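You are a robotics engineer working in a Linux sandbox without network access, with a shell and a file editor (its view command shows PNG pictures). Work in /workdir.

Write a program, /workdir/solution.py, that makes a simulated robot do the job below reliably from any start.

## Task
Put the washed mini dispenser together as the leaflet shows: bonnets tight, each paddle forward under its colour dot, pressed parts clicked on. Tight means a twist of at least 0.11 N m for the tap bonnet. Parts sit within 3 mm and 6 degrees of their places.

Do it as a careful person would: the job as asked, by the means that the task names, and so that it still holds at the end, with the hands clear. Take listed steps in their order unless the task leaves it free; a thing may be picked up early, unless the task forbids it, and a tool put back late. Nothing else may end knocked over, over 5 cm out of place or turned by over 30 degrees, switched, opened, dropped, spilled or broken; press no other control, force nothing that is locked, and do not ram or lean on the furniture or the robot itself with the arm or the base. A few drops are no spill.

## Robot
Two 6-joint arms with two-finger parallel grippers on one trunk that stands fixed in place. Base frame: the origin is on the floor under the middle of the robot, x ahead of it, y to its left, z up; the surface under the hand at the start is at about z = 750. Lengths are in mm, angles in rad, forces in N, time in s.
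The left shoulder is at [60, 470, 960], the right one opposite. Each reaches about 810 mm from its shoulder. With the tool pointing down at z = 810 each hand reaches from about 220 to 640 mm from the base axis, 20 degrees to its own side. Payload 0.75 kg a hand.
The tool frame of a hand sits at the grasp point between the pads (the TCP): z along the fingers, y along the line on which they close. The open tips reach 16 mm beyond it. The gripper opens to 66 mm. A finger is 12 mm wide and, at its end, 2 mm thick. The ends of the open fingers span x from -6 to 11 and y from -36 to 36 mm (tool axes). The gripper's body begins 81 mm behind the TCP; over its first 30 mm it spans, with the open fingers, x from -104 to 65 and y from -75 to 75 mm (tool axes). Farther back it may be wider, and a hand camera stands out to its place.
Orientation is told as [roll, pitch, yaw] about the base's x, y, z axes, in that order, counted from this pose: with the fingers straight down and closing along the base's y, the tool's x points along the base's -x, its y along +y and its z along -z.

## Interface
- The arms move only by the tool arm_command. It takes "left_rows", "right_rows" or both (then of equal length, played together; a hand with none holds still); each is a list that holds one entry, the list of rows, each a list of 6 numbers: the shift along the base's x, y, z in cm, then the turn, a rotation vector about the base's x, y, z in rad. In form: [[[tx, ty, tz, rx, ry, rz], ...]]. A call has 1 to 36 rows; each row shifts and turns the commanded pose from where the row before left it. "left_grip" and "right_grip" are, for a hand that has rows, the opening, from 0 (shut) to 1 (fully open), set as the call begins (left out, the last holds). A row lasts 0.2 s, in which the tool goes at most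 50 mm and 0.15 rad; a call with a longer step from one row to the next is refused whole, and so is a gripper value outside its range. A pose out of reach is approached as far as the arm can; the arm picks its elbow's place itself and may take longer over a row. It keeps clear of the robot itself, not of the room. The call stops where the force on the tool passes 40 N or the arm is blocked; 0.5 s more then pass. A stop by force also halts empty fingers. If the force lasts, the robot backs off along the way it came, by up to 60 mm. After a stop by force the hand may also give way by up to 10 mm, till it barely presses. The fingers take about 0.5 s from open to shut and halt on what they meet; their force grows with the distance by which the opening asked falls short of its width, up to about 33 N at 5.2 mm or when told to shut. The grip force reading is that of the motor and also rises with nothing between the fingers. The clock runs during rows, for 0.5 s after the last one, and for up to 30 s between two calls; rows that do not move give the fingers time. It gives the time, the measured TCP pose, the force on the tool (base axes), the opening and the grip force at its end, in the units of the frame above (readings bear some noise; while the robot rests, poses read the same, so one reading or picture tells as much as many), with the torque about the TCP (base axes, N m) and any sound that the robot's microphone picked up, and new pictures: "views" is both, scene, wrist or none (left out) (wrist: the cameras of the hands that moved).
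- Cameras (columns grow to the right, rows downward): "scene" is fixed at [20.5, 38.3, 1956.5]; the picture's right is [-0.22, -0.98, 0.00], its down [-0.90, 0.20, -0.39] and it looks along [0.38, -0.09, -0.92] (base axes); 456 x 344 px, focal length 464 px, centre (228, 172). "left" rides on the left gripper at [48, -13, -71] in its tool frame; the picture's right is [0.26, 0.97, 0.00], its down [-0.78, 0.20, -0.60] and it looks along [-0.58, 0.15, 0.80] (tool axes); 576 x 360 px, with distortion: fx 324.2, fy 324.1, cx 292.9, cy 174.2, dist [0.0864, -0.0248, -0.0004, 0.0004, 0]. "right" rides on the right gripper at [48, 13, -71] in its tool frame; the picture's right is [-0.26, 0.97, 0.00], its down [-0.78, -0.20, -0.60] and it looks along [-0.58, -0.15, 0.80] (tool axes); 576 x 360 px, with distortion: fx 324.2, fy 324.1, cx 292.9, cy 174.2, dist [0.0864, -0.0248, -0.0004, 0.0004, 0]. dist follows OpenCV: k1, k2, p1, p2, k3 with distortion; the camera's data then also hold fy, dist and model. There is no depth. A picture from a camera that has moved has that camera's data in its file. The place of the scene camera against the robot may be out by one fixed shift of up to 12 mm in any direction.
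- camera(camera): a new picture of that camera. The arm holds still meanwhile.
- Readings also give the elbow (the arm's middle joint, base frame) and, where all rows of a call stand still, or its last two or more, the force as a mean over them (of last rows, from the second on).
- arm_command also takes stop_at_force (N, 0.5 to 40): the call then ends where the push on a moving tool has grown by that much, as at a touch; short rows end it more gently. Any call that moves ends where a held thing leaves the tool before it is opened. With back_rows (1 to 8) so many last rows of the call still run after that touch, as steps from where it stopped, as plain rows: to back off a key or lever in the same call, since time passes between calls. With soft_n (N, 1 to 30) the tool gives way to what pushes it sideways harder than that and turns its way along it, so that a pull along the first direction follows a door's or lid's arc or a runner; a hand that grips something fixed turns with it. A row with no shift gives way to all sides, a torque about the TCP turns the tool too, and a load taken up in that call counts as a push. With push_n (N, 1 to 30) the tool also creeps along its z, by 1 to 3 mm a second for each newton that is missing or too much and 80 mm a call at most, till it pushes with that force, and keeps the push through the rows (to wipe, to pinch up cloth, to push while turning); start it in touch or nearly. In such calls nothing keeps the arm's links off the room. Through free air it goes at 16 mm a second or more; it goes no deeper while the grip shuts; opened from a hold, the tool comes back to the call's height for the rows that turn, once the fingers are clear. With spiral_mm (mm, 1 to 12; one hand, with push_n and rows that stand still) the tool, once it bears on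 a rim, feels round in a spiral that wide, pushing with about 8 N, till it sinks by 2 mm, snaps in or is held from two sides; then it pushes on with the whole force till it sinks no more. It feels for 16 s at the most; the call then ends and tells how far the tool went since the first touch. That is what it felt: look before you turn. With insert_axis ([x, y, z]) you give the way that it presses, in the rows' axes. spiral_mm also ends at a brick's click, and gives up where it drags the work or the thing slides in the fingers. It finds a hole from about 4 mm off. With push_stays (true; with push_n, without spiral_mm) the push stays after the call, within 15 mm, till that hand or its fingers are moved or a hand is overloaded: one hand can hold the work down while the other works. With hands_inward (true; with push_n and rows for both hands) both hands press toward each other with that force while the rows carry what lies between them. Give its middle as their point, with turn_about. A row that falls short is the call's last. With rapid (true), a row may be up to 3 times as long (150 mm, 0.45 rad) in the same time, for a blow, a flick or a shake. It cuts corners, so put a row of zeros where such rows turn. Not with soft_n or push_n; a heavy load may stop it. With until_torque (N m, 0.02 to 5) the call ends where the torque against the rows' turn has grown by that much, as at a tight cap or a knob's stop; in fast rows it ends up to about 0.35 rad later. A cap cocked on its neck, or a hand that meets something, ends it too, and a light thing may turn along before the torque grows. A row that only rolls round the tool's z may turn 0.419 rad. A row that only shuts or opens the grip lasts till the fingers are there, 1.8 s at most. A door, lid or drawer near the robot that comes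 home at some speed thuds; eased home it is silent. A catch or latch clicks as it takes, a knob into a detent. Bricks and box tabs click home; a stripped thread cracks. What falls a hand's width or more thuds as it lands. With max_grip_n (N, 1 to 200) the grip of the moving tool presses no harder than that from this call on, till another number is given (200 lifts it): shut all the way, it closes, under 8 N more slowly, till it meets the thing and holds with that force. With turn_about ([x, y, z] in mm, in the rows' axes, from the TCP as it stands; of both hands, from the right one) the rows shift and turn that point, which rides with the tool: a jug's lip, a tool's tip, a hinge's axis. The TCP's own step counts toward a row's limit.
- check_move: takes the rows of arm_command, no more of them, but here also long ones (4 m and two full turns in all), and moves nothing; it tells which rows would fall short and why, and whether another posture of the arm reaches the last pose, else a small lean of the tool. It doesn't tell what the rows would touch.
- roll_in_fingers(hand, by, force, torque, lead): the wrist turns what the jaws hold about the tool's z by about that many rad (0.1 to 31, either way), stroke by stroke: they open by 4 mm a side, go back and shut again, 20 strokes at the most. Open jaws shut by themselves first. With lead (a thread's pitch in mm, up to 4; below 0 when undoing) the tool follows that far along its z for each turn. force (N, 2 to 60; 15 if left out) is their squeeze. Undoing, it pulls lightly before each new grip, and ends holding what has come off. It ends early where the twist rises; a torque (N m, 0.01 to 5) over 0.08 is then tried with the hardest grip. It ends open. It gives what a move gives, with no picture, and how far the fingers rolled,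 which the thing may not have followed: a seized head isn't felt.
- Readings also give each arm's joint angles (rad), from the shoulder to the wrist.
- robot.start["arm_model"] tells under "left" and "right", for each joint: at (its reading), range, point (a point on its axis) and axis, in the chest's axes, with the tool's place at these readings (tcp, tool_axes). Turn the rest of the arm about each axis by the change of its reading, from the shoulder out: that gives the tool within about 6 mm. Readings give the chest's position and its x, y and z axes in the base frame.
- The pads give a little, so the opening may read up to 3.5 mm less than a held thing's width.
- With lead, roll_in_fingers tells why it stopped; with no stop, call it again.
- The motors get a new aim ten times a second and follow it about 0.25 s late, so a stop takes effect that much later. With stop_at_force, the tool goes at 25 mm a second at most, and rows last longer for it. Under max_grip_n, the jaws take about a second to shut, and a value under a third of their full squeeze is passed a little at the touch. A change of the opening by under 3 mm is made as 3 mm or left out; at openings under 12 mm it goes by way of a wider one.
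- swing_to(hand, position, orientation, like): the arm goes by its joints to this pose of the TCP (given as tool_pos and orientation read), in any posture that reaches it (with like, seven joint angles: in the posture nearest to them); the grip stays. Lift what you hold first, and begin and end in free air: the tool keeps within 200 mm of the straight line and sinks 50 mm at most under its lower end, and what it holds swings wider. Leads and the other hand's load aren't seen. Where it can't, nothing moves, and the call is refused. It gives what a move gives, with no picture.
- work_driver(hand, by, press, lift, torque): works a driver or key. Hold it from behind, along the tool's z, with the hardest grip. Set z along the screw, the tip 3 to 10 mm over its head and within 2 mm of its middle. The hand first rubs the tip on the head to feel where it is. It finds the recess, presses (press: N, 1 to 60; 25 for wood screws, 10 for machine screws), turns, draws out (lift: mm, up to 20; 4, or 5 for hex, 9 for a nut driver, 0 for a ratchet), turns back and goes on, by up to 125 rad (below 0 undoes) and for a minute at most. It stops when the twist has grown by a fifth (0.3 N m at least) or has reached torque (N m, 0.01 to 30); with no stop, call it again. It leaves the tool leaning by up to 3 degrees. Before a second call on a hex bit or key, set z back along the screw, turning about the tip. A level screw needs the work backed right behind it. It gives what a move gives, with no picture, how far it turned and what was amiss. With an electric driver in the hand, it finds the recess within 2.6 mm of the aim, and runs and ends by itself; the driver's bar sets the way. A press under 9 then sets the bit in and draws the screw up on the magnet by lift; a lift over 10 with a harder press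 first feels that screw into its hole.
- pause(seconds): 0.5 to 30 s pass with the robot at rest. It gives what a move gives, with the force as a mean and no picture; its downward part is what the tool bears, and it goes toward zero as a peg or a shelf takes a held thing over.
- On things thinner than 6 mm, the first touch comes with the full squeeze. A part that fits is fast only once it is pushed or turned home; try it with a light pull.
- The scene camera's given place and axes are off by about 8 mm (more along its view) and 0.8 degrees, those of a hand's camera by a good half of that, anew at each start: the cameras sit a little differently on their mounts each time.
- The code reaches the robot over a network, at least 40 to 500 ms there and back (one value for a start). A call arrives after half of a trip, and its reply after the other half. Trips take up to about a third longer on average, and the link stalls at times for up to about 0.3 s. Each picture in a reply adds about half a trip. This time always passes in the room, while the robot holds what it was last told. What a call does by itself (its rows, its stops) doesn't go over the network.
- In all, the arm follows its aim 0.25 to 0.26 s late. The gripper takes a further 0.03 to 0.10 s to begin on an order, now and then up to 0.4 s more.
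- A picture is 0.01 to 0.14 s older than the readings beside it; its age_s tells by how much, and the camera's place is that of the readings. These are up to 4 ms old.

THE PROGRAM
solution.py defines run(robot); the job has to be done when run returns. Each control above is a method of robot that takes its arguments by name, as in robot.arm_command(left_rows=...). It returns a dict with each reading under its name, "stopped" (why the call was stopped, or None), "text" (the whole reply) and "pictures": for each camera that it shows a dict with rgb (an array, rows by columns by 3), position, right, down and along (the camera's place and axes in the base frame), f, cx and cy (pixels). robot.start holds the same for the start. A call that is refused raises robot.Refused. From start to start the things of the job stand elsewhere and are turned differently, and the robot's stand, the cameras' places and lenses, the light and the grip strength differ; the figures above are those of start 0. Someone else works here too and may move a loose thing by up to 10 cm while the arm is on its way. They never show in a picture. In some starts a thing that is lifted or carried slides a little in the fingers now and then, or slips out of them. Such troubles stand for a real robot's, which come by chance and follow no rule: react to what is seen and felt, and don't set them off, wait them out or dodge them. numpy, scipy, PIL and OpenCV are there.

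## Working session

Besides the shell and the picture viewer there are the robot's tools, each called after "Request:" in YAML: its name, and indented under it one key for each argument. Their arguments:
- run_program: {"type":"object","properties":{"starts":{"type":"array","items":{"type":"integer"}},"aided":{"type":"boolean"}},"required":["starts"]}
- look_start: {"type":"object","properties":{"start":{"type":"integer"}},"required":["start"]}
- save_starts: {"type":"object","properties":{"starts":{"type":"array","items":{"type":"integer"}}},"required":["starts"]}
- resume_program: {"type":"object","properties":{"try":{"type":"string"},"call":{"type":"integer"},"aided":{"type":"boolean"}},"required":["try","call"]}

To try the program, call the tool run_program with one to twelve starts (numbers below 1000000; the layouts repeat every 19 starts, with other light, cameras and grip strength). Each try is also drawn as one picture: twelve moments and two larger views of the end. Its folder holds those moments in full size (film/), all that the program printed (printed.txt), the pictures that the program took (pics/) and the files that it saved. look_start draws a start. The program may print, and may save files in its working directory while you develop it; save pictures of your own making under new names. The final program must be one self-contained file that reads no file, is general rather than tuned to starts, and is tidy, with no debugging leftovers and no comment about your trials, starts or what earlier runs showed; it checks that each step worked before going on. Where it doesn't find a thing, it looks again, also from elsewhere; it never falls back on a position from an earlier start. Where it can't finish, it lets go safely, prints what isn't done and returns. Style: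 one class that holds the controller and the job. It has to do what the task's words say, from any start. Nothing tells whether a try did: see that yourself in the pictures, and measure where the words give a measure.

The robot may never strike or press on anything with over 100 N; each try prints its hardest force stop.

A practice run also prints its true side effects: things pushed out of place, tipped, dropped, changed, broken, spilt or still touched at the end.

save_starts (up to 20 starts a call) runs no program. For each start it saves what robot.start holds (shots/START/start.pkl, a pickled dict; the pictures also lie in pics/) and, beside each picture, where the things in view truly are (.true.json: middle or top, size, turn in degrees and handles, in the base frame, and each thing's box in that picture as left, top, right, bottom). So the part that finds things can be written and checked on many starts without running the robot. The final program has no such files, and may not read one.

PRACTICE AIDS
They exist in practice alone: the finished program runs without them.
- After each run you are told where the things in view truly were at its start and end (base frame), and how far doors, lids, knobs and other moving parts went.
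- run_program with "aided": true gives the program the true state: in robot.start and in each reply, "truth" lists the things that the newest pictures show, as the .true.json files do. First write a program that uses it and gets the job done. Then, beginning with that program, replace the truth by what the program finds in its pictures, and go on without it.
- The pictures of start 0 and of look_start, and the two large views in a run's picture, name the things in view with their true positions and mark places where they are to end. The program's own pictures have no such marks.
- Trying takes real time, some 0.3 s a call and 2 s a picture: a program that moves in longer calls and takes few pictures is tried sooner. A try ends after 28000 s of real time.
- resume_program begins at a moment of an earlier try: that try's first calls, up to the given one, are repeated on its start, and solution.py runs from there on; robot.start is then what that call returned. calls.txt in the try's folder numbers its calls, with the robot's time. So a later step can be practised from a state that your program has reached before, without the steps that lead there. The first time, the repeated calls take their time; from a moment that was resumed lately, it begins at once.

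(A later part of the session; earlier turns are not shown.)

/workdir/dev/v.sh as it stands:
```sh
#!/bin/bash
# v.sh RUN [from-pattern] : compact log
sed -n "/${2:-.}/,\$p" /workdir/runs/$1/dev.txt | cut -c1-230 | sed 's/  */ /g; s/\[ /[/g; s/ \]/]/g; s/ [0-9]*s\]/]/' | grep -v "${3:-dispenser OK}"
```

View /workdir/tmp/a.png

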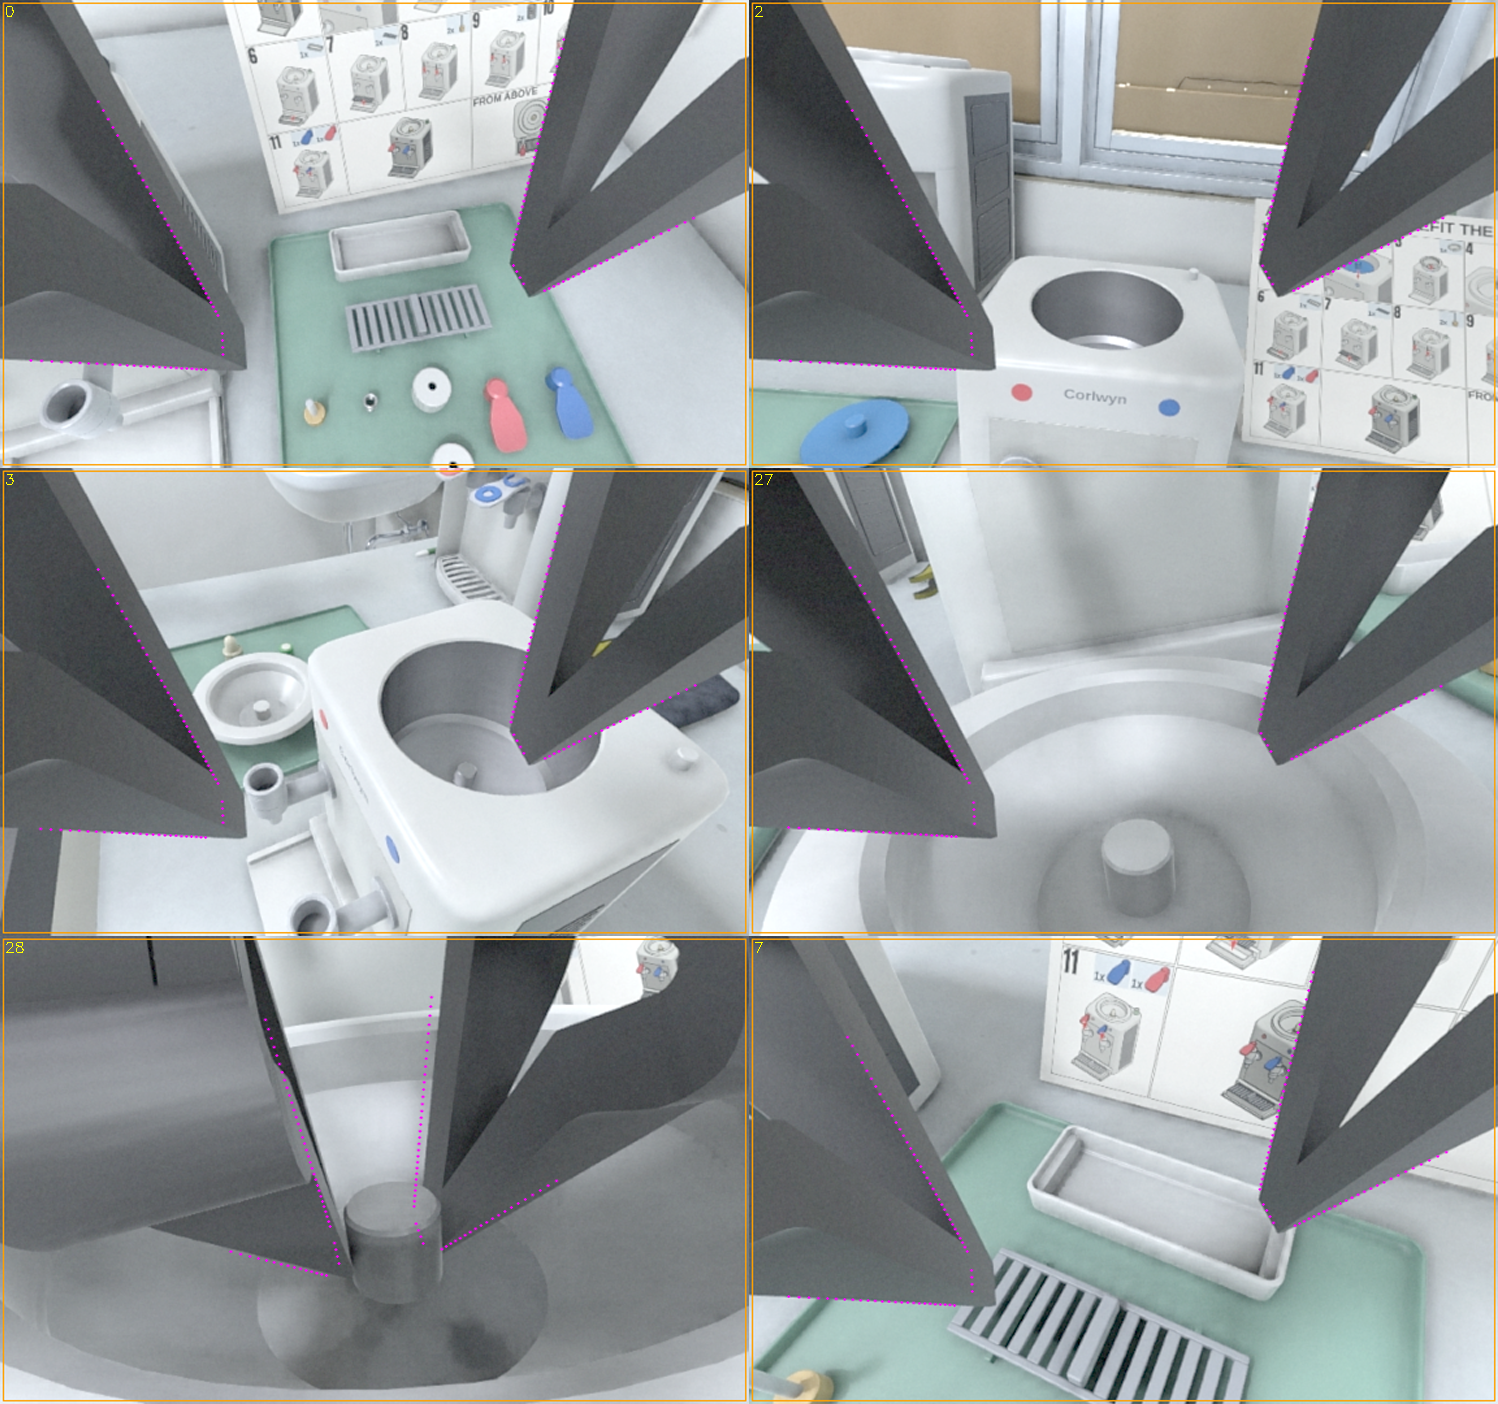

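Request:
save_starts:
  starts: [200,201,202,203,204,205,206,207,208,209,210,211,212,213,214,215,216,217,218,219]

```text
shots/200: start.pkl, pics/000_scene.true.json, pics/000_right.true.json, pics/000_left.true.json
shots/201: start.pkl, pics/000_scene.true.json, pics/000_right.true.json, pics/000_left.true.json
shots/202: start.pkl, pics/000_scene.true.json, pics/000_right.true.json, pics/000_left.true.json
shots/203: start.pkl, pics/000_scene.true.json, pics/000_right.true.json, pics/000_left.true.json
shots/204: start.pkl, pics/000_scene.true.json, pics/000_right.true.json, pics/000_left.true.json
shots/205: start.pkl, pics/000_scene.true.json, pics/000_right.true.json, pics/000_left.true.json
shots/206: start.pkl, pics/000_scene.true.json, pics/000_right.true.json, pics/000_left.true.json
shots/207: start.pkl, pics/000_scene.true.json, pics/000_right.true.json, pics/000_left.true.json
shots/208: start.pkl, pics/000_scene.true.json, pics/000_right.true.json, pics/000_left.true.json
shots/209: start.pkl, pics/000_scene.true.json, pics/000_right.true.json, pics/000_left.true.json
shots/210: start.pkl, pics/000_scene.true.json, pics/000_right.true.json, pics/000_left.true.json
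shots/211: start.pkl, pics/000_scene.true.json, pics/000_right.true.json, pics/000_left.true.json
shots/212: start.pkl, pics/000_scene.true.json, pics/000_right.true.json, pics/000_left.true.json
shots/213: start.pkl, pics/000_scene.true.json, pics/000_right.true.json, pics/000_left.true.json
shots/214: start.pkl, pics/000_scene.true.json, pics/000_right.true.json, pics/000_left.true.json
shots/215: start.pkl, pics/000_scene.true.json, pics/000_right.true.json, pics/000_left.true.json
shots/216: start.pkl, pics/000_scene.true.json, pics/000_right.true.json, pics/000_left.true.json
shots/217: start.pkl, pics/000_scene.true.json, pics/000_right.true.json, pics/000_left.true.json
shots/218: start.pkl, pics/000_scene.true.json, pics/000_right.true.json, pics/000_left.true.json
shots/219: start.pkl, pics/000_scene.true.json, pics/000_right.true.json, pics/000_left.true.json
```

```bash
cd /workdir && dev/v.sh 032_start100 "STEP 8" "dispenser OK\|NO None\|route" | cut -c1-200 | head -90; grep -h fingers runs/032*/dev.txt | cut -c1-120
```

```text
[306] STEP 8 spring
[306] plan right spring lean 0 here 2.6 there 3.9 q [0.82 0.45 1.31 0.03 1.42 -0.04]
[308] pic 76 right spring OK share 0.75 n 48 surprise 1.3 step [0.11 -0.7 -0.11 -0.04 -0.07 -0.04]
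[308] pic 76 right bonnet OK share 0.98 n 163 surprise 1.2 step [0.06 0.04 0.36 0.06 0.1 -0.03]
[312] at grasp [0.44 -0.57 0.99 -0. -0.2 0.]
[313] width 13.2 8.5
[315] pic 77 right spring OK share 0.91 n 47 surprise 2.2 step [0.1 0.49 -0.04 -2.51 -0.51 -0.69]
[315] spin merit 3.7839080877992726
[317] pic 78 right plunger OK share 0.84 n 50 surprise 0.7 step [0.01 -0.06 -0.05 0.07 -0.07 -0.06]
[317] pic 78 right spring OK share 0.87 n 46 surprise 1.7 step [-0.01 -0.32 0.61 -0.28 0.08 0.04]
[317] seen F [-7.5 -8. -4.2] w 13.2 q3 1.20 lag [3. 21. -8. 2. 3. 1.] part [0. -0.47 62.25 -2.81 -2.37 0.05] Tz -0.02 <[374.0, -118.0, 985.0] yaw -69.0 tilt 3 z [976.0, 994.0]> 
[320] pic 79 right plunger OK share 0.83 n 47 surprise 0.6 step [-0.08 0.03 -0.01 -0.02 -0.06 -0.03]
[320] pic 79 right spring OK share 0.79 n 47 surprise 0.6 step [0.01 -0.14 0.27 0.11 0.06 -0.12]
[320] pic 79 right spring OK share 0.69 n 48 surprise 1.0 step [0.01 -0.71 0.31 2.27 0.06 -0.42]
[320] pic 79 right spring OK share 0.84 n 50 surprise 0.8 step [-0.52 -1.16 0.26 4.57 -2.43 -1.7]
[320] seen F [-1.2 -0.4 2.5] w 13.2 q3 1.19 lag [-0. 22. -1. -0. 4. -0.] part [0.78 1.12 42.86 -1.07 -0.82 -0.16] Tz 0.01 <[375.0, -117.0, 966.0] yaw -70.0 tilt 3 z [957.0, 976.0]> 
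[321] settled F [-2.4 -2.7 -0.7] w 13.2 q3 1.19 lag [0. 19. -0. 2. 4. 0.] part [0.38 0.16 40.05 -0.71 -0.36 -0.15] Tz -0.01 <[374.0, -117.0, 963.0] yaw -70.0 tilt 3 z [954.0, 973.0]> 
[322] lower 8 0 0 F [-3.6 -4.8 -0.5] w 13.2 q3 1.19 lag [0. 20. -0. 0. 2. 0.] part [0.63 0.35 31.98 -0.06 0.2 -0.15] Tz 0.0 <[374.0, -117.0, 955.0] yaw -70.0 tilt 4 z [945.0, 964.0]> 
[323] lower 8 0.0 0 F [-1.1 -1.7 1.8] w 13.2 q3 1.19 lag [-2. 24. 0. 1. 0. 0.] part [-0.01 0.74 25.34 0.52 0.76 -0.04] Tz 0.01 <[374.0, -117.0, 948.0] yaw -70.0 tilt 4 z [938.0, 957.0]> 
[324] lower 8 0.0 0 F [-0.6 0.7 4.] w 13.2 q3 1.19 lag [0. 25. -2. 0. 3. 0.] part [-0.07 0.67 19.04 0.99 1.18 -0.05] Tz 0.01 <[374.0, -117.0, 942.0] yaw -70.0 tilt 5 z [932.0, 951.0]> 
[325] lower 8 0.0 0 F [-5.7 -5.7 -0.1] w 13.2 q3 1.20 lag [0. 22. -2. 0. 2. -2.] part [-0.47 0.32 10.87 1.69 1.78 -0.18] Tz -0.01 <[374.0, -117.0, 933.0] yaw -70.0 tilt 5 z [924.0, 943.0]> 
[326] lower 8 0.0 0 F [-2.4 -1.8 2.7] w 13.2 q3 1.20 lag [0. 24. 0. 0. 0. 0.] part [-0.55 0.24 9.46 1.82 1.89 0.18] Tz 0.05 <[374.0, -117.0, 932.0] yaw -70.0 tilt 6 z [922.0, 942.0]> 
[330] pic 80 right spring OK share 0.95 n 41 surprise 2.7 step [-0.52 -4.45 1.51 -2.51 -0.19 -0.09]
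[330] let go [-2.75 -0.55 5.53 -2.47 -0.44 -0.05] <[372.0, -118.0, 923.0] yaw -68.0 tilt 0 z [914.0, 932.0]>
[330] misfit spring [-2.75 -0.55 5.53 -2.47 -0.44 -0.05] <[372.0, -118.0, 923.0] yaw -68.0 tilt 0 z [914.0, 932.0]> <[468.0, -156.0, 870.0] yaw -84.0 tilt 0 z [750.0, 989.0]>
[330] plan right spring lean 0 here 3.9 there 3.9 q [0.82 0.45 1.31 0.03 1.41 -0.04]
[332] pic 81 right spring OK share 0.98 n 43 surprise 1.8 step [-0.65 -0.61 0.33 -0.17 0.25 0.17]
[335] at grasp [0.19 -0.14 -1.35 -0.41 0.36 0.02]
[336] width 13.2 7.8
[338] pic 82 right spring OK share 0.70 n 47 surprise 1.2 step [0.13 0.08 0.61 -1.02 0.54 0.29]
[338] pic 82 right spring OK share 0.81 n 47 surprise 2.0 step [0.11 -0.26 2.68 -3.88 0.01 0.23]
[338] pic 82 right spring OK share 0.89 n 45 surprise 1.2 step [0. 0.17 1.64 -6.14 -1.43 -0.7]
[338] spin merit 3.372873729376518
[340] pic 83 right grille OK share 0.75 n 190 surprise 2.0 step [0.47 0.37 0.13 -0.12 0.15 -0.09]
[340] pic 83 right plunger NO share 0.51 n 45 surprise 3.1 step [0.41 -0.12 0.22 -0. -0.19 -0.05]
[340] pic 83 right plunger OK share 0.90 n 59 surprise 3.0 step [0.01 0. 0.25 0.9 -0.41 -0.21]
[340] pic 83 right spring OK share 0.78 n 46 surprise 1.2 step [0.09 0.23 0.03 -0.45 0.06 0.7]
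[340] pic 83 right spring OK share 0.84 n 45 surprise 2.2 step [0.19 1.38 1.19 -4.96 0.57 0.71]
[340] pic 83 right spring OK share 0.87 n 47 surprise 1.6 step [-0.01 -0.75 3.63 2.95 -0.1 -1.29]
[340] seen F [-7.9 -8. -3.9] w 13.2 q3 1.19 lag [-6. 20. -7. 6. 7. 3.] part [-0.31 0.68 62.61 -3.51 -2.23 -0.01] Tz -0.05 <[374.0, -118.0, 983.0] yaw -97.0 tilt 6 z [973.0, 993.0]> 
[343] pic 84 right pan OK share 0.93 n 257 surprise 2.3 step [-0.76 -0.79 -0.31 0.09 0.02 -0.03]
[343] pic 84 right grille OK share 0.84 n 198 surprise 1.4 step [0.22 0.2 -0.04 -0.07 0.02 -0.06]
[343] pic 84 right plunger OK share 0.91 n 69 surprise 1.4 step [-0.04 0.11 -0.14 0.15 -0.13 -0.08]
[343] pic 84 right spring OK share 0.78 n 46 surprise 1.0 step [-0.04 -0.24 0.47 0.22 0.14 -0.36]
[343] pic 84 right spring OK share 0.87 n 46 surprise 2.2 step [0. 0.21 -0.63 -2.56 -0.37 0.99]
[343] pic 84 right spring NO share 0.74 n 65 surprise 4.4 step [-1.72 -12.11 -2.86 30.87 -1.56 -4.34]
[343] seen F [-8.5 -7.5 -3.1] w 13.2 q3 1.16 lag [-0. 16. 1. -0. -3. 0.] part [-0.4 0.34 40.94 -0.08 -0.37 0.16] Tz -0.07 <[374.0, -118.0, 962.0] yaw -97.0 tilt 7 z [952.0, 972.0]> 
[343] settled F [-8.5 -7.5 -3.1] w 13.2 q3 1.16 lag [-0. 16. 1. -0. -3. 0.] part [-0.4 0.34 40.94 -0.08 -0.37 0.16] Tz -0.07 <[374.0, -118.0, 962.0] yaw -97.0 tilt 7 z [952.0, 972.0]> 
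[344] lower 8 0 0 F [-0.5 -1.1 1.7] w 13.2 q3 1.16 lag [0. 23. 2. 2. 0. 0.] part [0.2 0.24 34.88 0.39 0.13 0.17] Tz 0.03 <[374.0, -118.0, 956.0] yaw -97.0 tilt 8 z [946.0, 966.0]> 
[345] lower 8 0.0 0 F [-1.3 -1. 2.2] w 13.2 q3 1.16 lag [0. 24. -2. 0. 4. 0.] part [0.39 0.4 27.66 0.94 0.54 0.13] Tz 0.04 <[375.0, -117.0, 949.0] yaw -97.0 tilt 9 z [939.0, 959.0]> 
[346] lower 8 0.0 0 F [0.4 0.8 2.7] w 13.2 q3 1.16 lag [0. 24. 0. 0. 1. 0.] part [0.36 0.38 21.05 1.53 0.99 0.11] Tz 0.06 <[375.0, -117.0, 942.0] yaw -97.0 tilt 9 z [932.0, 953.0]> 
[347] lower 8 0.0 0 F [-0.4 -0.4 3.] w 13.2 q3 1.16 lag [0. 25. 0. 0. 2. 0.] part [0.46 0.46 14.87 2.03 1.37 0.08] Tz 0.04 <[375.0, -117.0, 936.0] yaw -97.0 tilt 10 z [926.0, 946.0]> 
[348] lower 8 0.0 0 F [-1.3 -1.3 2.7] w 13.2 q3 1.16 lag [0. 23. 0. 0. -2. 0.] part [-0.2 -0.04 9.27 2.66 1.85 0.08] Tz -0.01 <[374.0, -118.0, 931.0] yaw -97.0 tilt 10 z [920.0, 941.0]> 
[352] pic 85 right pan OK share 0.93 n 249 surprise 0.9 step [-0.03 -0.27 -0.09 0.03 0.01 0.01]
[352] pic 85 right grille OK share 0.81 n 194 surprise 1.2 step [0.15 0.1 -0.1 -0.03 0.01 -0.05]
[352] pic 85 right plunger OK share 0.95 n 65 surprise 0.7 step [-0.02 0.06 -0.08 0.06 -0.02 -0.03]
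[352] pic 85 right spring OK share 0.95 n 39 surprise 2.1 step [-0.32 -2.66 0.45 -2.59 -0.59 -0.24]
[352] let go [-1.4 0.07 7.59 -2.34 1.27 0.12] <[373.0, -118.0, 923.0] yaw -97.0 tilt 0 z [914.0, 932.0]>
[352] misfit spring [-1.4 0.07 7.59 -2.34 1.27 0.12] <[373.0, -118.0, 923.0] yaw -97.0 tilt 0 z [914.0, 932.0]> <[468.0, -156.0, 870.0] yaw -84.0 tilt 0 z [750.0, 989.0]>
[352] plan right spring lean 0 here 3.9 there 3.9 q [0.82 0.44 1.32 0.03 1.41 -0.04]
[354] pic 86 right spring OK share 0.88 n 42 surprise 2.5 step [-0.58 -1.64 0.82 -0.29 0.21 0.13]
[357] at grasp [0.04 -0.31 -0.77 -0.66 -0.08 -0.1]
[358] width 13.4 8.9
[360] pic 87 right spring OK share 0.62 n 50 surprise 1.2 step [-0.18 -0.72 -0.09 -0.9 0.35 -0.02]
[360] pic 87 right spring OK share 0.73 n 52 surprise 2.7 step [-0.22 -1.5 3.51 -3.79 0.04 0.09]
[360] pic 87 right spring OK share 0.85 n 48 surprise 1.7 step [-0.36 -1.86 5.27 -3.36 -2.2 -1.13]
[360] spin merit 3.502016632010851
[362] pic 88 right grille OK share 0.69 n 148 surprise 1.0 step [0.23 0.09 -0.08 -0.03 0.02 -0.04]
[362] pic 88 right plunger OK share 0.73 n 45 surprise 2.3 step [0.29 -0.09 0.08 -0.04 -0.14 -0.06]
[362] pic 88 right plunger OK share 0.91 n 64 surprise 0.7 step [0.01 -0.06 0.05 0.05 -0.05 -0.01]
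[362] pic 88 right spring OK share 0.80 n 50 surprise 1.5 step [0.06 -0. 0.59 0.67 0.46 -0.97]
[362] pic 88 right spring OK share 0.78 n 49 surprise 1.8 step [0.38 1.19 0.79 -5.3 0.64 1.39]
[362] pic 88 right spring OK share 0.79 n 48 surprise 0.7 step [0.15 -0.24 1.6 1.12 0.3 -0.32]
[362] seen F [0.8 0.4 -4.1] w 13.4 q3 1.24 lag [-3. -19. -2. -0. 3. 0.] part [0.4 0.2 64.49 -2.15 -2.33 -0.12] Tz -0.01 <[374.0, -118.0, 988.0] yaw -131.0 tilt 5 z [978.0, 998.0]> 
[365] pic 89 right grille OK share 0.79 n 204 surprise 1.0 step [0.2 -0.05 -0.15 0.02 0.01 -0.02]
[365] pic 89 right plunger OK share 0.93 n 73 surprise 0.4 step [0. -0.01 -0.04 0.03 -0.02 -0.01]
[365] pic 89 right spring OK share 0.75 n 51 surprise 0.7 step [-0.02 -0.09 0.4 0.12 0.14 -0.47]
[365] pic 89 right spring OK share 0.78 n 49 surprise 1.0 step [0.06 -0.23 0.98 0.32 0.24 -0.26]
[365] pic 89 right spring OK share 0.87 n 46 surprise 1.3 step [0.49 0.11 -0.36 -0.87 1.92 2.55]
[365] seen F [-3.8 -4.7 0.] w 13.4 q3 1.26 lag [0. 21. 0. 0. 2. -0.] part [-0.14 0.88 42.85 -0.8 -0.5 -0.1] Tz 0.04 <[373.0, -117.0, 967.0] yaw -132.0 tilt 4 z [957.0, 976.0]> 
[370] settled F [-3.1 -1.8 1.] w 13.4 q3 1.26 lag [0. 22. 0. -5. 0. 0.] part [-0.11 0.9 41.94 -0.72 -0.43 -0.1] Tz -0.01 <[374.0, -117.0, 965.0] yaw -132.0 tilt 4 z [956.0, 975.0]> 
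[371] lower 8 0 0 F [-0.5 -0.9 2.7] w 13.4 q3 1.26 lag [0. 25. 0. 0. 2. 0.] part [0.96 0.29 36.17 -0.45 0.14 -0.08] Tz 0.05 <[374.0, -117.0, 960.0] yaw -132.0 tilt 4 z [950.0, 969.0]> 
[372] lower 8 0.0 0 F [-8. -7.9 -3.5] w 13.4 q3 1.26 lag [0. 17. -0. 0. -3. 0.] part [-0.82 -1.1 26.76 0.84 1.16 -0.03] Tz -0.03 <[373.0, -118.0, 951.0] yaw -132.0 tilt 4 z [941.0, 961.0]> 
[373] lower 8 0.0 0 F [-2.8 -2.9 0.7] w 13.4 q3 1.26 lag [0. 22. 1. 0. -4. 0.] part [0.09 -0.39 19.96 1.24 1.48 -0.07] Tz -0.01 <[374.0, -118.0, 943.0] yaw -132.0 tilt 5 z [933.0, 953.0]> 
[374] lower 8 0.0 0 F [-0.5 -0.3 3.2] w 13.4 q3 1.26 lag [-2. 26. -1. 0. 0. 0.] part [-0.95 -0.01 14.49 1.77 1.91 0.03] Tz 0.04 <[374.0, -118.0, 938.0] yaw -132.0 tilt 5 z [928.0, 948.0]> 
[375] lower 8 0.0 0 F [-7.3 -6.9 -0.9] w 13.4 q3 1.26 lag [0. 19. 1. 0. -2. 0.] part [-0.18 0.58 7.63 2.17 2.23 -0.01] Tz 0.01 <[374.0, -117.0, 931.0] yaw -132.0 tilt 6 z [921.0, 941.0]> 
[379] pic 90 right spike OK share 0.78 n 91 surprise 1.8 step [0.43 0.4 0.19 -0.02 -0.12 -0.11]
[379] pic 90 right grille OK share 0.82 n 201 surprise 1.1 step [0.23 0.04 -0.07 -0.01 0.05 -0.04]
[379] pic 90 right plunger OK share 0.94 n 68 surprise 0.6 step [-0. -0.03 -0.07 -0.01 0. 0.01]
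[379] pic 90 right spring OK share 0.92 n 39 surprise 1.9 step [-0.79 -1.48 -0.13 -3.18 -0.14 -0.24]
[0 0s] pic 0 right fingers OK share 0.99 n 190 surprise 2.3 step [ 2.4  -0.06  5.59 -0.41  0.78  0.24]
[0 0s] pic 1 left fingers OK share 1.00 n 225 surprise 1.6 step [ 1.14 -0.99 -5.19 -0.05 -0.23  0.34]
[0 1s] pic 0 right fingers OK share 1.00 n 235 surprise 2.2 step [ 1.33  2.11 -6.9  -0.55  0.42 -0.11]
[0 1s] pic 1 left fingers OK share 1.00 n 218 surprise 1.6 step [-4.06 -0.18 -2.31 -0.2  -0.25  0.47]
[0 0s] pic 0 right fingers OK share 0.93 n 229 surprise 2.8 step [-1.93  0.46 -4.99 -0.47 -0.99  0.62]
[0 0s] pic 1 left fingers OK share 1.00 n 206 surprise 1.3 step [ 1.28 -0.06  0.31 -0.09 -0.56 -0.18]
[0 1s] pic 0 right fingers OK share 1.00 n 193 surprise 1.4 step [-1.42 -0.73  3.71  0.02  0.44  0.1 ]
[0 1s] pic 1 left fingers OK share 1.00 n 195 surprise 2.6 step [-2.28 -2.51  2.5  -0.62 -0.97 -0.22]
[0 1s] pic 0 right fingers OK share 0.99 n 195 surprise 2.0 step [ 4.35 -4.28  2.88 -0.3  -0.06  0.36]
[0 2s] pic 1 left fingers OK share 0.99 n 210 surprise 1.0 step [-2.72 -0.05 -0.36 -0.29 -0.32 -0.1 ]
[0 1s] pic 0 right fingers OK share 0.98 n 234 surprise 2.2 step [-0.79 -2.17 -7.1  -0.23  0.48 -0.23]
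[0 1s] pic 1 left fingers OK share 1.00 n 211 surprise 1.3 step [ 1.82  4.14 -0.41 -0.3   0.23 -0.23]
[0 1s] pic 0 right fingers OK share 0.99 n 210 surprise 1.4 step [ 3.8   2.16  0.3  -0.43 -0.01  0.19]
[0 2s] pic 1 left fingers OK share 1.00 n 249 surprise 2.9 step [ -0.04   1.62 -10.56   0.18  -0.35  -0.3 ]
[0 0s] pic 0 right fingers OK share 0.98 n 192 surprise 2.3 step [ 5.97 -0.9   5.92 -0.15  0.44 -0.37]
[0 0s] pic 1 left fingers OK share 1.00 n 217 surprise 1.0 step [ 1.41  0.73 -2.4  -0.19  0.19 -0.24]
```

```bash
cd /workdir && dev/v.sh 032_start107 "STEP 10" "dispenser OK\|NO None\|route\|pic.*\(pan\|grille\|plunger\|spring\|collar\|spike\|filter\)" | sed 's/F \[.*//' | cut -c1-220 | head -120
```

```text
[374] STEP 10 bonnet
[374] plan right bonnet lean 34 here 1.8 there 3.8 q [0.91 0.63 1.13 0.06 0.82 -0.18]
[376] pic 89 right bonnet OK share 0.97 n 141 surprise 1.6 step [0.42 -0.18 -0.51 -0.25 -0.1 -0.39]
[380] at grasp [-0.03 0.33 1.05 -0.14 0.27 0.55]
[381] width 32.4 26.3
[383] pic 90 right bonnet OK share 0.97 n 149 surprise 1.3 step [-0.16 0.71 -0.5 -0.5 0.18 -0.14]
[383] spin merit 3.8213501019181417
[385] pic 91 right bonnet OK share 0.97 n 150 surprise 0.8 step [-0.01 -0.16 -0.05 0.35 -0.04 0.06]
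[385] seen 
[388] pic 92 right bonnet OK share 0.90 n 150 surprise 0.5 step [-0.03 -0.08 -0.04 0.23 -0.09 -0.01]
[388] seen 
[389] settled 
[390] lower 8 0 0 
[391] lower 8 0.0 0 
[392] lower 8 2.5 0 
[393] lower 8 5.0 0 
[394] lower 8 2 [2.84 -1.64 0.] 
[395] lower 8 2 [-0. -3.27 0.] 
[399] pic 93 right bonnet OK share 0.92 n 128 surprise 0.3 step [-0.15 0.35 -0.51 0.26 -0.05 -0.05]
[399] let go [-0.81 -0.69 7.12 0.13 0.23 -0.12] <[442.0, 32.0, 929.0] yaw 180.0 tilt 0 z [916.0, 942.0]>
[399] misfit bonnet [-0.81 -0.69 7.12 0.13 0.23 -0.12] <[442.0, 32.0, 929.0] yaw 180.0 tilt 0 z [916.0, 942.0]> <[532.0, -18.0, 870.0] yaw -91.0 tilt 0 z [750.0, 989.0]>
[399] strokes [('r', 0, 0.0), ('r', 0, -1.0), ('r', 0, -1.8), ('r', 0, -2.6), ('r', 4, 1.3), ('r', 6, 3.2), ('r', 6, 2.8), ('r', 7, 3.5), ('r', 7, 3.1), ('r', 8, 3.3), ('l', 0, -1.0), ('l', 8, 6.8), ('l', 10, 8.2), ('l',
[402] pic 94 left bonnet OK share 0.82 n 188 surprise 2.3 step [0.64 0.36 1.07 0.04 0.1 0.14]
[402] pic 94 left bonnet OK share 0.81 n 189 surprise 2.0 step [0.65 0.37 1.02 0.11 0.12 0.13]
[402] pic 94 left bonnet OK share 0.80 n 187 surprise 1.2 step [0.7 0.34 1.11 0.16 0.2 0.23]
[402] bonnet [-0.11 0.18 6.66 0.17 0.06 -0.12]
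[405] stroke 0 6.0 twist 0.03 off [-1.97 1.04 17.19] <[442.0, 32.0, 929.0] yaw 180.0 tilt 0 z [916.0, 942.0]> <[532.0, -18.0, 870.0] yaw -91.0 tilt 0 z [750.0, 989.0]> 
[407] stroke 1 6.0 twist 0.05 off [-0.87 1.18 20.21] <[442.0, 31.0, 929.0] yaw 107.0 tilt 0 z [916.0, 942.0]> <[532.0, -18.0, 870.0] yaw -91.0 tilt 0 z [750.0, 989.0]> 
[409] stroke 2 5.6 twist 0.04 off [-0.56 1.99 20.96] <[442.0, 31.0, 928.0] yaw 36.0 tilt 0 z [915.0, 941.0]> <[532.0, -18.0, 870.0] yaw -91.0 tilt 0 z [750.0, 989.0]> 
[411] stroke 3 5.2 twist -0.02 off [-0.17 1.89 20.19] <[442.0, 31.0, 928.0] yaw -36.0 tilt 0 z [915.0, 941.0]> <[532.0, -18.0, 870.0] yaw -91.0 tilt 0 z [750.0, 989.0]> 
[413] pic 95 left bonnet OK share 0.77 n 203 surprise 2.8 step [-0.08 0.27 -1.05 0.04 0.09 0.06]
[413] pic 95 left bonnet OK share 0.77 n 204 surprise 2.7 step [-0.11 0.24 -1.45 0.3 0.04 0.01]
[413] pic 95 left bonnet OK share 0.80 n 204 surprise 1.3 step [-0.13 0.22 -1.67 0.5 0.02 -0.02]
[413] bonnet [-1.03 -0.5 6. 0.45 0.19 -0.]
[414] stroke 4 4.8 twist -0.04 off [-0.73 0.77 17.79] <[442.0, 31.0, 927.0] yaw -109.0 tilt 0 z [914.0, 941.0]> <[532.0, -18.0, 870.0] yaw -91.0 tilt 0 z [750.0, 989.0]> 
[416] stroke 5 4.4 twist 0.04 off [-1.55 0.61 20.47] <[441.0, 32.0, 927.0] yaw 178.0 tilt 0 z [914.0, 940.0]> <[531.0, -17.0, 870.0] yaw -91.0 tilt 0 z [750.0, 989.0]> 
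[418] stroke 6 4.0 twist 0.04 off [-0.73 2.18 18.63] <[441.0, 33.0, 927.0] yaw 102.0 tilt 0 z [914.0, 940.0]> <[531.0, -17.0, 870.0] yaw -91.0 tilt 0 z [750.0, 989.0]> 
[420] stroke 7 3.6 twist 0.02 off [-0.95 1.93 17.18] <[441.0, 33.0, 926.0] yaw 30.0 tilt 0 z [913.0, 939.0]> <[531.0, -17.0, 870.0] yaw -91.0 tilt 0 z [750.0, 989.0]> 
[422] pic 96 left bonnet OK share 0.85 n 199 surprise 1.6 step [-0.12 0.42 -0.74 0.28 0.11 0.06]
[422] bonnet [-0.19 -0.13 3.93 0.25 -0.01 -0.]
[423] stroke 8 3.2 twist 0.03 off [-0.01 0.9 17.33] <[441.0, 33.0, 926.0] yaw -43.0 tilt 0 z [913.0, 939.0]> <[531.0, -17.0, 870.0] yaw -91.0 tilt 0 z [750.0, 989.0]> 
[425] stroke 9 2.8 twist -0.01 off [-0.35 2.39 17.28] <[441.0, 33.0, 925.0] yaw -115.0 tilt 0 z [912.0, 938.0]> <[531.0, -17.0, 870.0] yaw -91.0 tilt 0 z [750.0, 989.0]> 
[427] stroke 10 2.4 twist 0.00 off [-1.11 3.21 16.69] <[441.0, 33.0, 925.0] yaw 172.0 tilt 0 z [912.0, 938.0]> <[531.0, -17.0, 870.0] yaw -91.0 tilt 0 z [750.0, 989.0]> 
[429] stroke 11 2.0 twist -0.04 off [-1.01 3.11 16.7] <[441.0, 34.0, 925.0] yaw 100.0 tilt 0 z [912.0, 938.0]> <[530.0, -16.0, 870.0] yaw -91.0 tilt 0 z [750.0, 989.0]> 
[431] pic 97 left bonnet OK share 0.80 n 203 surprise 1.4 step [-0.05 0.37 -0.65 0.25 0.02 -0.02]
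[431] pic 97 left bonnet OK share 0.80 n 203 surprise 1.2 step [-0.06 0.36 -0.75 0.35 0.03 -0.01]
[431] pic 97 left bonnet OK share 0.80 n 203 surprise 0.6 step [-0.06 0.35 -0.83 0.49 0.02 -0.02]
[431] bonnet [-0.18 -0.08 2.24 0.19 0.08 -0.]
[432] stroke 12 1.6 twist 0.02 off [-1.11 2.12 15.43] <[441.0, 34.0, 924.0] yaw 27.0 tilt 0 z [911.0, 937.0]> <[530.0, -16.0, 870.0] yaw -91.0 tilt 0 z [750.0, 989.0]> 
[434] stroke 13 1.2 twist 0.09 off [-1.04 2.65 15.82] <[441.0, 34.0, 924.0] yaw -47.0 tilt 0 z [911.0, 937.0]> <[530.0, -16.0, 870.0] yaw -91.0 tilt 0 z [750.0, 989.0]> 
[436] stroke 14 0.8 twist -0.01 off [-1.22 2.86 14.35] <[441.0, 34.0, 923.0] yaw -118.0 tilt 0 z [910.0, 936.0]> <[530.0, -16.0, 870.0] yaw -91.0 tilt 0 z [750.0, 989.0]> 
[438] stroke 15 0.4 twist 0.24 off [-0.69 2.28 14.25] <[441.0, 34.0, 923.0] yaw 171.0 tilt 0 z [910.0, 936.0]> <[530.0, -16.0, 870.0] yaw -91.0 tilt 0 z [750.0, 989.0]> 
[440] pic 98 left bonnet OK share 0.77 n 204 surprise 1.3 step [-0.01 0.36 -0.65 0.08 0.04 0.02]
[440] pic 98 left bonnet OK share 0.77 n 204 surprise 1.1 step [-0.03 0.35 -0.75 0.18 0.02 0.]
[440] pic 98 left bonnet OK share 0.77 n 204 surprise 0.6 step [-0.03 0.34 -0.86 0.3 0.03 0.02]
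[440] bonnet [-0.2 -0.06 0.63 0.05 -0.01 -0.]
[441] stroke 16 -0.0 twist 0.35 off [-6.35 1.13 13.11] <[441.0, 34.0, 923.0] yaw 164.0 tilt 0 z [910.0, 936.0]> <[530.0, -16.0, 870.0] yaw -91.0 tilt 0 z [750.0, 989.0]> 
[443] pic 99 left bonnet OK share 0.77 n 206 surprise 1.6 step [-0.05 0.35 -0.71 0.23 0.12 0.08]
[443] pic 99 left bonnet OK share 0.79 n 206 surprise 1.3 step [-0.05 0.34 -0.82 0.32 0.13 0.1]
[443] pic 99 left bonnet OK share 0.81 n 206 surprise 0.7 step [-0.04 0.33 -0.92 0.46 0.15 0.13]
[443] bonnet [-0.22 -0.09 0.65 0.2 -0.05 0.]
[449] pic 101 right bonnet OK share 0.91 n 98 surprise 1.0 step [-0.19 -0.14 -0.25 -0.08 0.01 0.01]
[449] misfit bonnet [-0.19 -0.33 0.69 0.16 -0.05 -0.01] <[441.0, 34.0, 923.0] yaw 164.0 tilt 0 z [910.0, 936.0]> <[530.0, -16.0, 870.0] yaw -91.0 tilt 0 z [750.0, 989.0]>
[449] misfit bonnet [-0.19 -0.33 0.69 0.16 -0.05 -0.01] <[441.0, 34.0, 923.0] yaw 164.0 tilt 0 z [910.0, 936.0]> <[530.0, -16.0, 870.0] yaw -91.0 tilt 0 z [750.0, 989.0]>
[449] CHECKPOINT done 10 bonnet 449
[449] STEP 11 bonnet
[449] plan right bonnet lean 15 here 2.7 there 3.9 q [0.84 0.57 1.14 -0.07 1.19 0.1]
[451] pic 102 right bonnet NO share 0.09 n 156 surprise 0.2 step [-0.06 0.08 0.07 -0.03 0.02 0.02]
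[453] pic 103 right red paddle OK share 0.88 n 110 surprise 1.6 step [-0.75 0.17 -1.06 0.33 0.08 0.11]
[453] pic 103 right bonnet OK share 0.97 n 67 surprise 0.2 step [-0.07 0.29 0.35 -0.03 -0.17 -0.13]
[453] plan right bonnet lean 15 here 3.0 there 3.9 q [0.84 0.57 1.14 -0.07 1.19 0.1]
[455] pic 104 right bonnet OK share 0.94 n 156 surprise 1.8 step [-0.64 -1.08 0.55 0.07 0.11 0.12]
[458] at grasp [-0.33 0.18 0.01 -0.03 0.3 -0.24]
[459] width 32.0 25.2
[461] pic 105 right bonnet OK share 0.93 n 152 surprise 1.1 step [-0.1 -0.21 0.8 0.03 -0.1 -0.25]
[461] spin merit 3.9564634161819385
[463] pic 106 right bonnet OK share 0.82 n 153 surprise 0.8 step [-0.01 -0.13 0.2 0.03 0. 0.04]
[463] seen 
[466] pic 107 right bonnet OK share 0.88 n 152 surprise 0.2 step [-0.01 -0.01 -0.04 0.07 0.01 -0.]
[466] seen 
[467] settled 
[468] lower 8 0 0 
[469] lower 8 0.0 0 
[473] pic 108 right bonnet OK share 0.76 n 144 surprise 0.2 step [-0.07 -0.37 0.36 0.04 -0.06 -0.07]
[473] let go [-0.17 0.01 6.58 -0.03 0.1 -0.17] <[439.0, -62.0, 929.0] yaw -109.0 tilt 0 z [916.0, 942.0]>
[473] misfit bonnet [-0.17 0.01 6.58 -0.03 0.1 -0.17] <[439.0, -62.0, 929.0] yaw -109.0 tilt 0 z [916.0, 942.0]> <[530.0, -16.0, 870.0] yaw -91.0 tilt 0 z [750.0, 989.0]>
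[473] strokes [('r', 11, 11.1), ('r', 13, 10.3), ('r', 13, 9.5), ('r', 13, 8.7), ('r', 13, 8.2), ('r', 12, 7.8), ('r', 12, 7.4), ('r', 12, 7.0), ('r', 12, 6.6), ('r', 8, 3.3), ('l', 0, -1.0), ('l', 0, -2.0), ('l', 0, -2.
[475] pic 109 right bonnet OK share 0.80 n 161 surprise 0.7 step [-0.08 -0.1 0.17 0.18 0.06 0.02]
[475] pic 109 right bonnet OK share 0.80 n 161 surprise 0.6 step [-0.08 -0.12 0.21 0.23 0.07 0.05]
[475] pic 109 right bonnet OK share 0.80 n 161 surprise 0.3 step [-0.08 -0.16 0.22 0.32 0.07 0.06]
[475] bonnet [-0.2 -0. 6.46 0.15 0.13 -0.17]
[479] stroke 0 6.0 twist -0.00 off [-0.36 -0.66 21.96] <[439.0, -62.0, 929.0] yaw -109.0 tilt 0 z [916.0, 942.0]> <[530.0, -16.0, 870.0] yaw -91.0 tilt 0 z [750.0, 989.0]> 
[481] stroke 1 6.0 twist 0.02 off [-1. -0.14 20.81] <[438.0, -62.0, 929.0] yaw 172.0 tilt 0 z [916.0, 942.0]> <[530.0, -16.0, 870.0] yaw -91.0 tilt 0 z [750.0, 989.0]> 
[483] stroke 2 5.6 twist 0.04 off [0.09 -0.61 21.83] <[438.0, -62.0, 928.0] yaw 93.0 tilt 0 z [915.0, 941.0]> <[530.0, -16.0, 870.0] yaw -91.0 tilt 0 z [750.0, 989.0]> 
[485] stroke 3 5.1 twist 0.06 off [-0.42 -1.8 17.94] <[438.0, -64.0, 928.0] yaw 13.0 tilt 0 z [915.0, 941.0]> <[529.0, -17.0, 870.0] yaw -91.0 tilt 0 z [750.0, 989.0]> 
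[487] pic 110 right bonnet OK share 0.80 n 188 surprise 0.9 step [0.17 0.11 -0.11 0.34 -0.01 0.03]
[487] pic 110 right bonnet OK share 0.81 n 189 surprise 0.8 step [0.18 0.11 -0.1 0.34 0.02 0.03]
[487] pic 110 right bonnet OK share 0.81 n 189 surprise 0.4 step [0.2 0.1 -0.11 0.39 0.06 0.05]
[487] bonnet [-0.02 0.11 4.81 0.29 0.12 -0.]
[488] stroke 4 4.7 twist 0.06 off [-0.59 -0.97 16.95] <[438.0, -65.0, 927.0] yaw -66.0 tilt 0 z [914.0, 940.0]> <[529.0, -18.0, 870.0] yaw -91.0 tilt 0 z [750.0, 989.0]> 
[490] stroke 5 4.2 twist 0.01 off [-0.34 -1.34 22.04] <[438.0, -65.0, 927.0] yaw -145.0 tilt 0 z [914.0, 940.0]> <[529.0, -18.0, 870.0] yaw -90.0 tilt 0 z [750.0, 989.0]> 
[492] stroke 6 3.8 twist 0.04 off [0.9 -3.39 24.23] <[438.0, -66.0, 926.0] yaw 135.0 tilt 0 z [913.0, 939.0]> <[529.0, -18.0, 870.0] yaw -90.0 tilt 0 z [750.0, 989.0]> 
[494] stroke 7 3.3 twist 0.03 off [-0.56 -2.58 17.05] <[438.0, -66.0, 926.0] yaw 56.0 tilt 0 z [913.0, 939.0]> <[528.0, -18.0, 870.0] yaw -90.0 tilt 0 z [750.0, 989.0]> 
[496] pic 111 right bonnet OK share 0.85 n 191 surprise 1.4 step [0.08 -0.13 -0.55 0.03 -0.04 0.04]
[496] bonnet [-0.18 -0.07 3.08 0.03 0.03 -0.]
[497] stroke 8 2.9 twist 0.06 off [1.1 -3.36 21.58] <[438.0, -68.0, 926.0] yaw -24.0 tilt 0 z [913.0, 939.0]> <[528.0, -20.0, 870.0] yaw -90.0 tilt 0 z [750.0, 989.0]> 
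[499] stroke 9 2.4 twist 0.08 off [0.8 -3.67 21.1] <[437.0, -68.0, 925.0] yaw -103.0 tilt 0 z [912.0, 938.0]> <[528.0, -20.0, 870.0] yaw -90.0 tilt 0 z [750.0, 989.0]> 
[501] stroke 10 2.0 twist 0.03 off [2.11 -4.52 25.38] <[437.0, -69.0, 925.0] yaw 178.0 tilt 0 z [912.0, 938.0]> <[527.0, -20.0, 870.0] yaw -89.0 tilt 0 z [750.0, 989.0]> 
[503] stroke 11 1.6 twist 0.06 off [0.72 -3.45 17.17] <[437.0, -68.0, 924.0] yaw 97.0 tilt 0 z [911.0, 937.0]> <[527.0, -19.0, 870.0] yaw -90.0 tilt 0 z [750.0, 989.0]> 
[505] pic 112 right bonnet OK share 0.84 n 181 surprise 0.6 step [0.03 0.07 -0.02 0.3 0.01 0.02]
[505] bonnet [0.01 0.03 1.18 0.27 0.09 -0.]
[506] stroke 12 1.1 twist -0.00 off [0.98 -3.65 20.99] <[436.0, -71.0, 924.0] yaw 16.0 tilt 0 z [911.0, 937.0]> <[526.0, -21.0, 870.0] yaw -89.0 tilt 0 z [750.0, 989.0]> 
[508] stroke 13 0.7 twist 0.03 off [0.36 -3.3 18.21] <[436.0, -71.0, 923.0] yaw -63.0 tilt 0 z [910.0, 937.0]> <[526.0, -21.0, 870.0] yaw -89.0 tilt 0 z [750.0, 989.0]> 
[510] stroke 14 0.2 twist 0.31 off [2.43 -5.15 19.1] <[436.0, -70.0, 923.0] yaw -121.0 tilt 0 z [910.0, 936.0]> <[526.0, -21.0, 870.0] yaw -89.0 tilt 0 z [750.0, 989.0]> 
[512] pic 113 right bonnet OK share 0.77 n 165 surprise 1.0 step [-0.13 0.02 0.29 0.33 0.12 0.03]
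[512] pic 113 right bonnet OK share 0.78 n 165 surprise 0.8 step [-0.13 0.01 0.31 0.34 0.09 0.03]
[512] pic 113 right bonnet OK share 0.77 n 165 surprise 0.4 step [-0.13 -0. 0.31 0.4 0.09 0.07]
[512] bonnet [0.08 -0.04 -0.13 0.33 0.01 -0.]
[513] stroke 15 -0.2 twist 0.05 off [1.01 -1.31 20.] <[436.0, -71.0, 923.0] yaw -120.0 tilt 0 z [910.0, 936.0]> <[526.0, -21.0, 870.0] yaw -89.0 tilt 0 z [750.0, 989.0]> 
[515] pic 114 right bonnet OK share 0.73 n 168 surprise 0.5 step [0.03 -0.01 -0.13 0.18 0.12 0.1]
```

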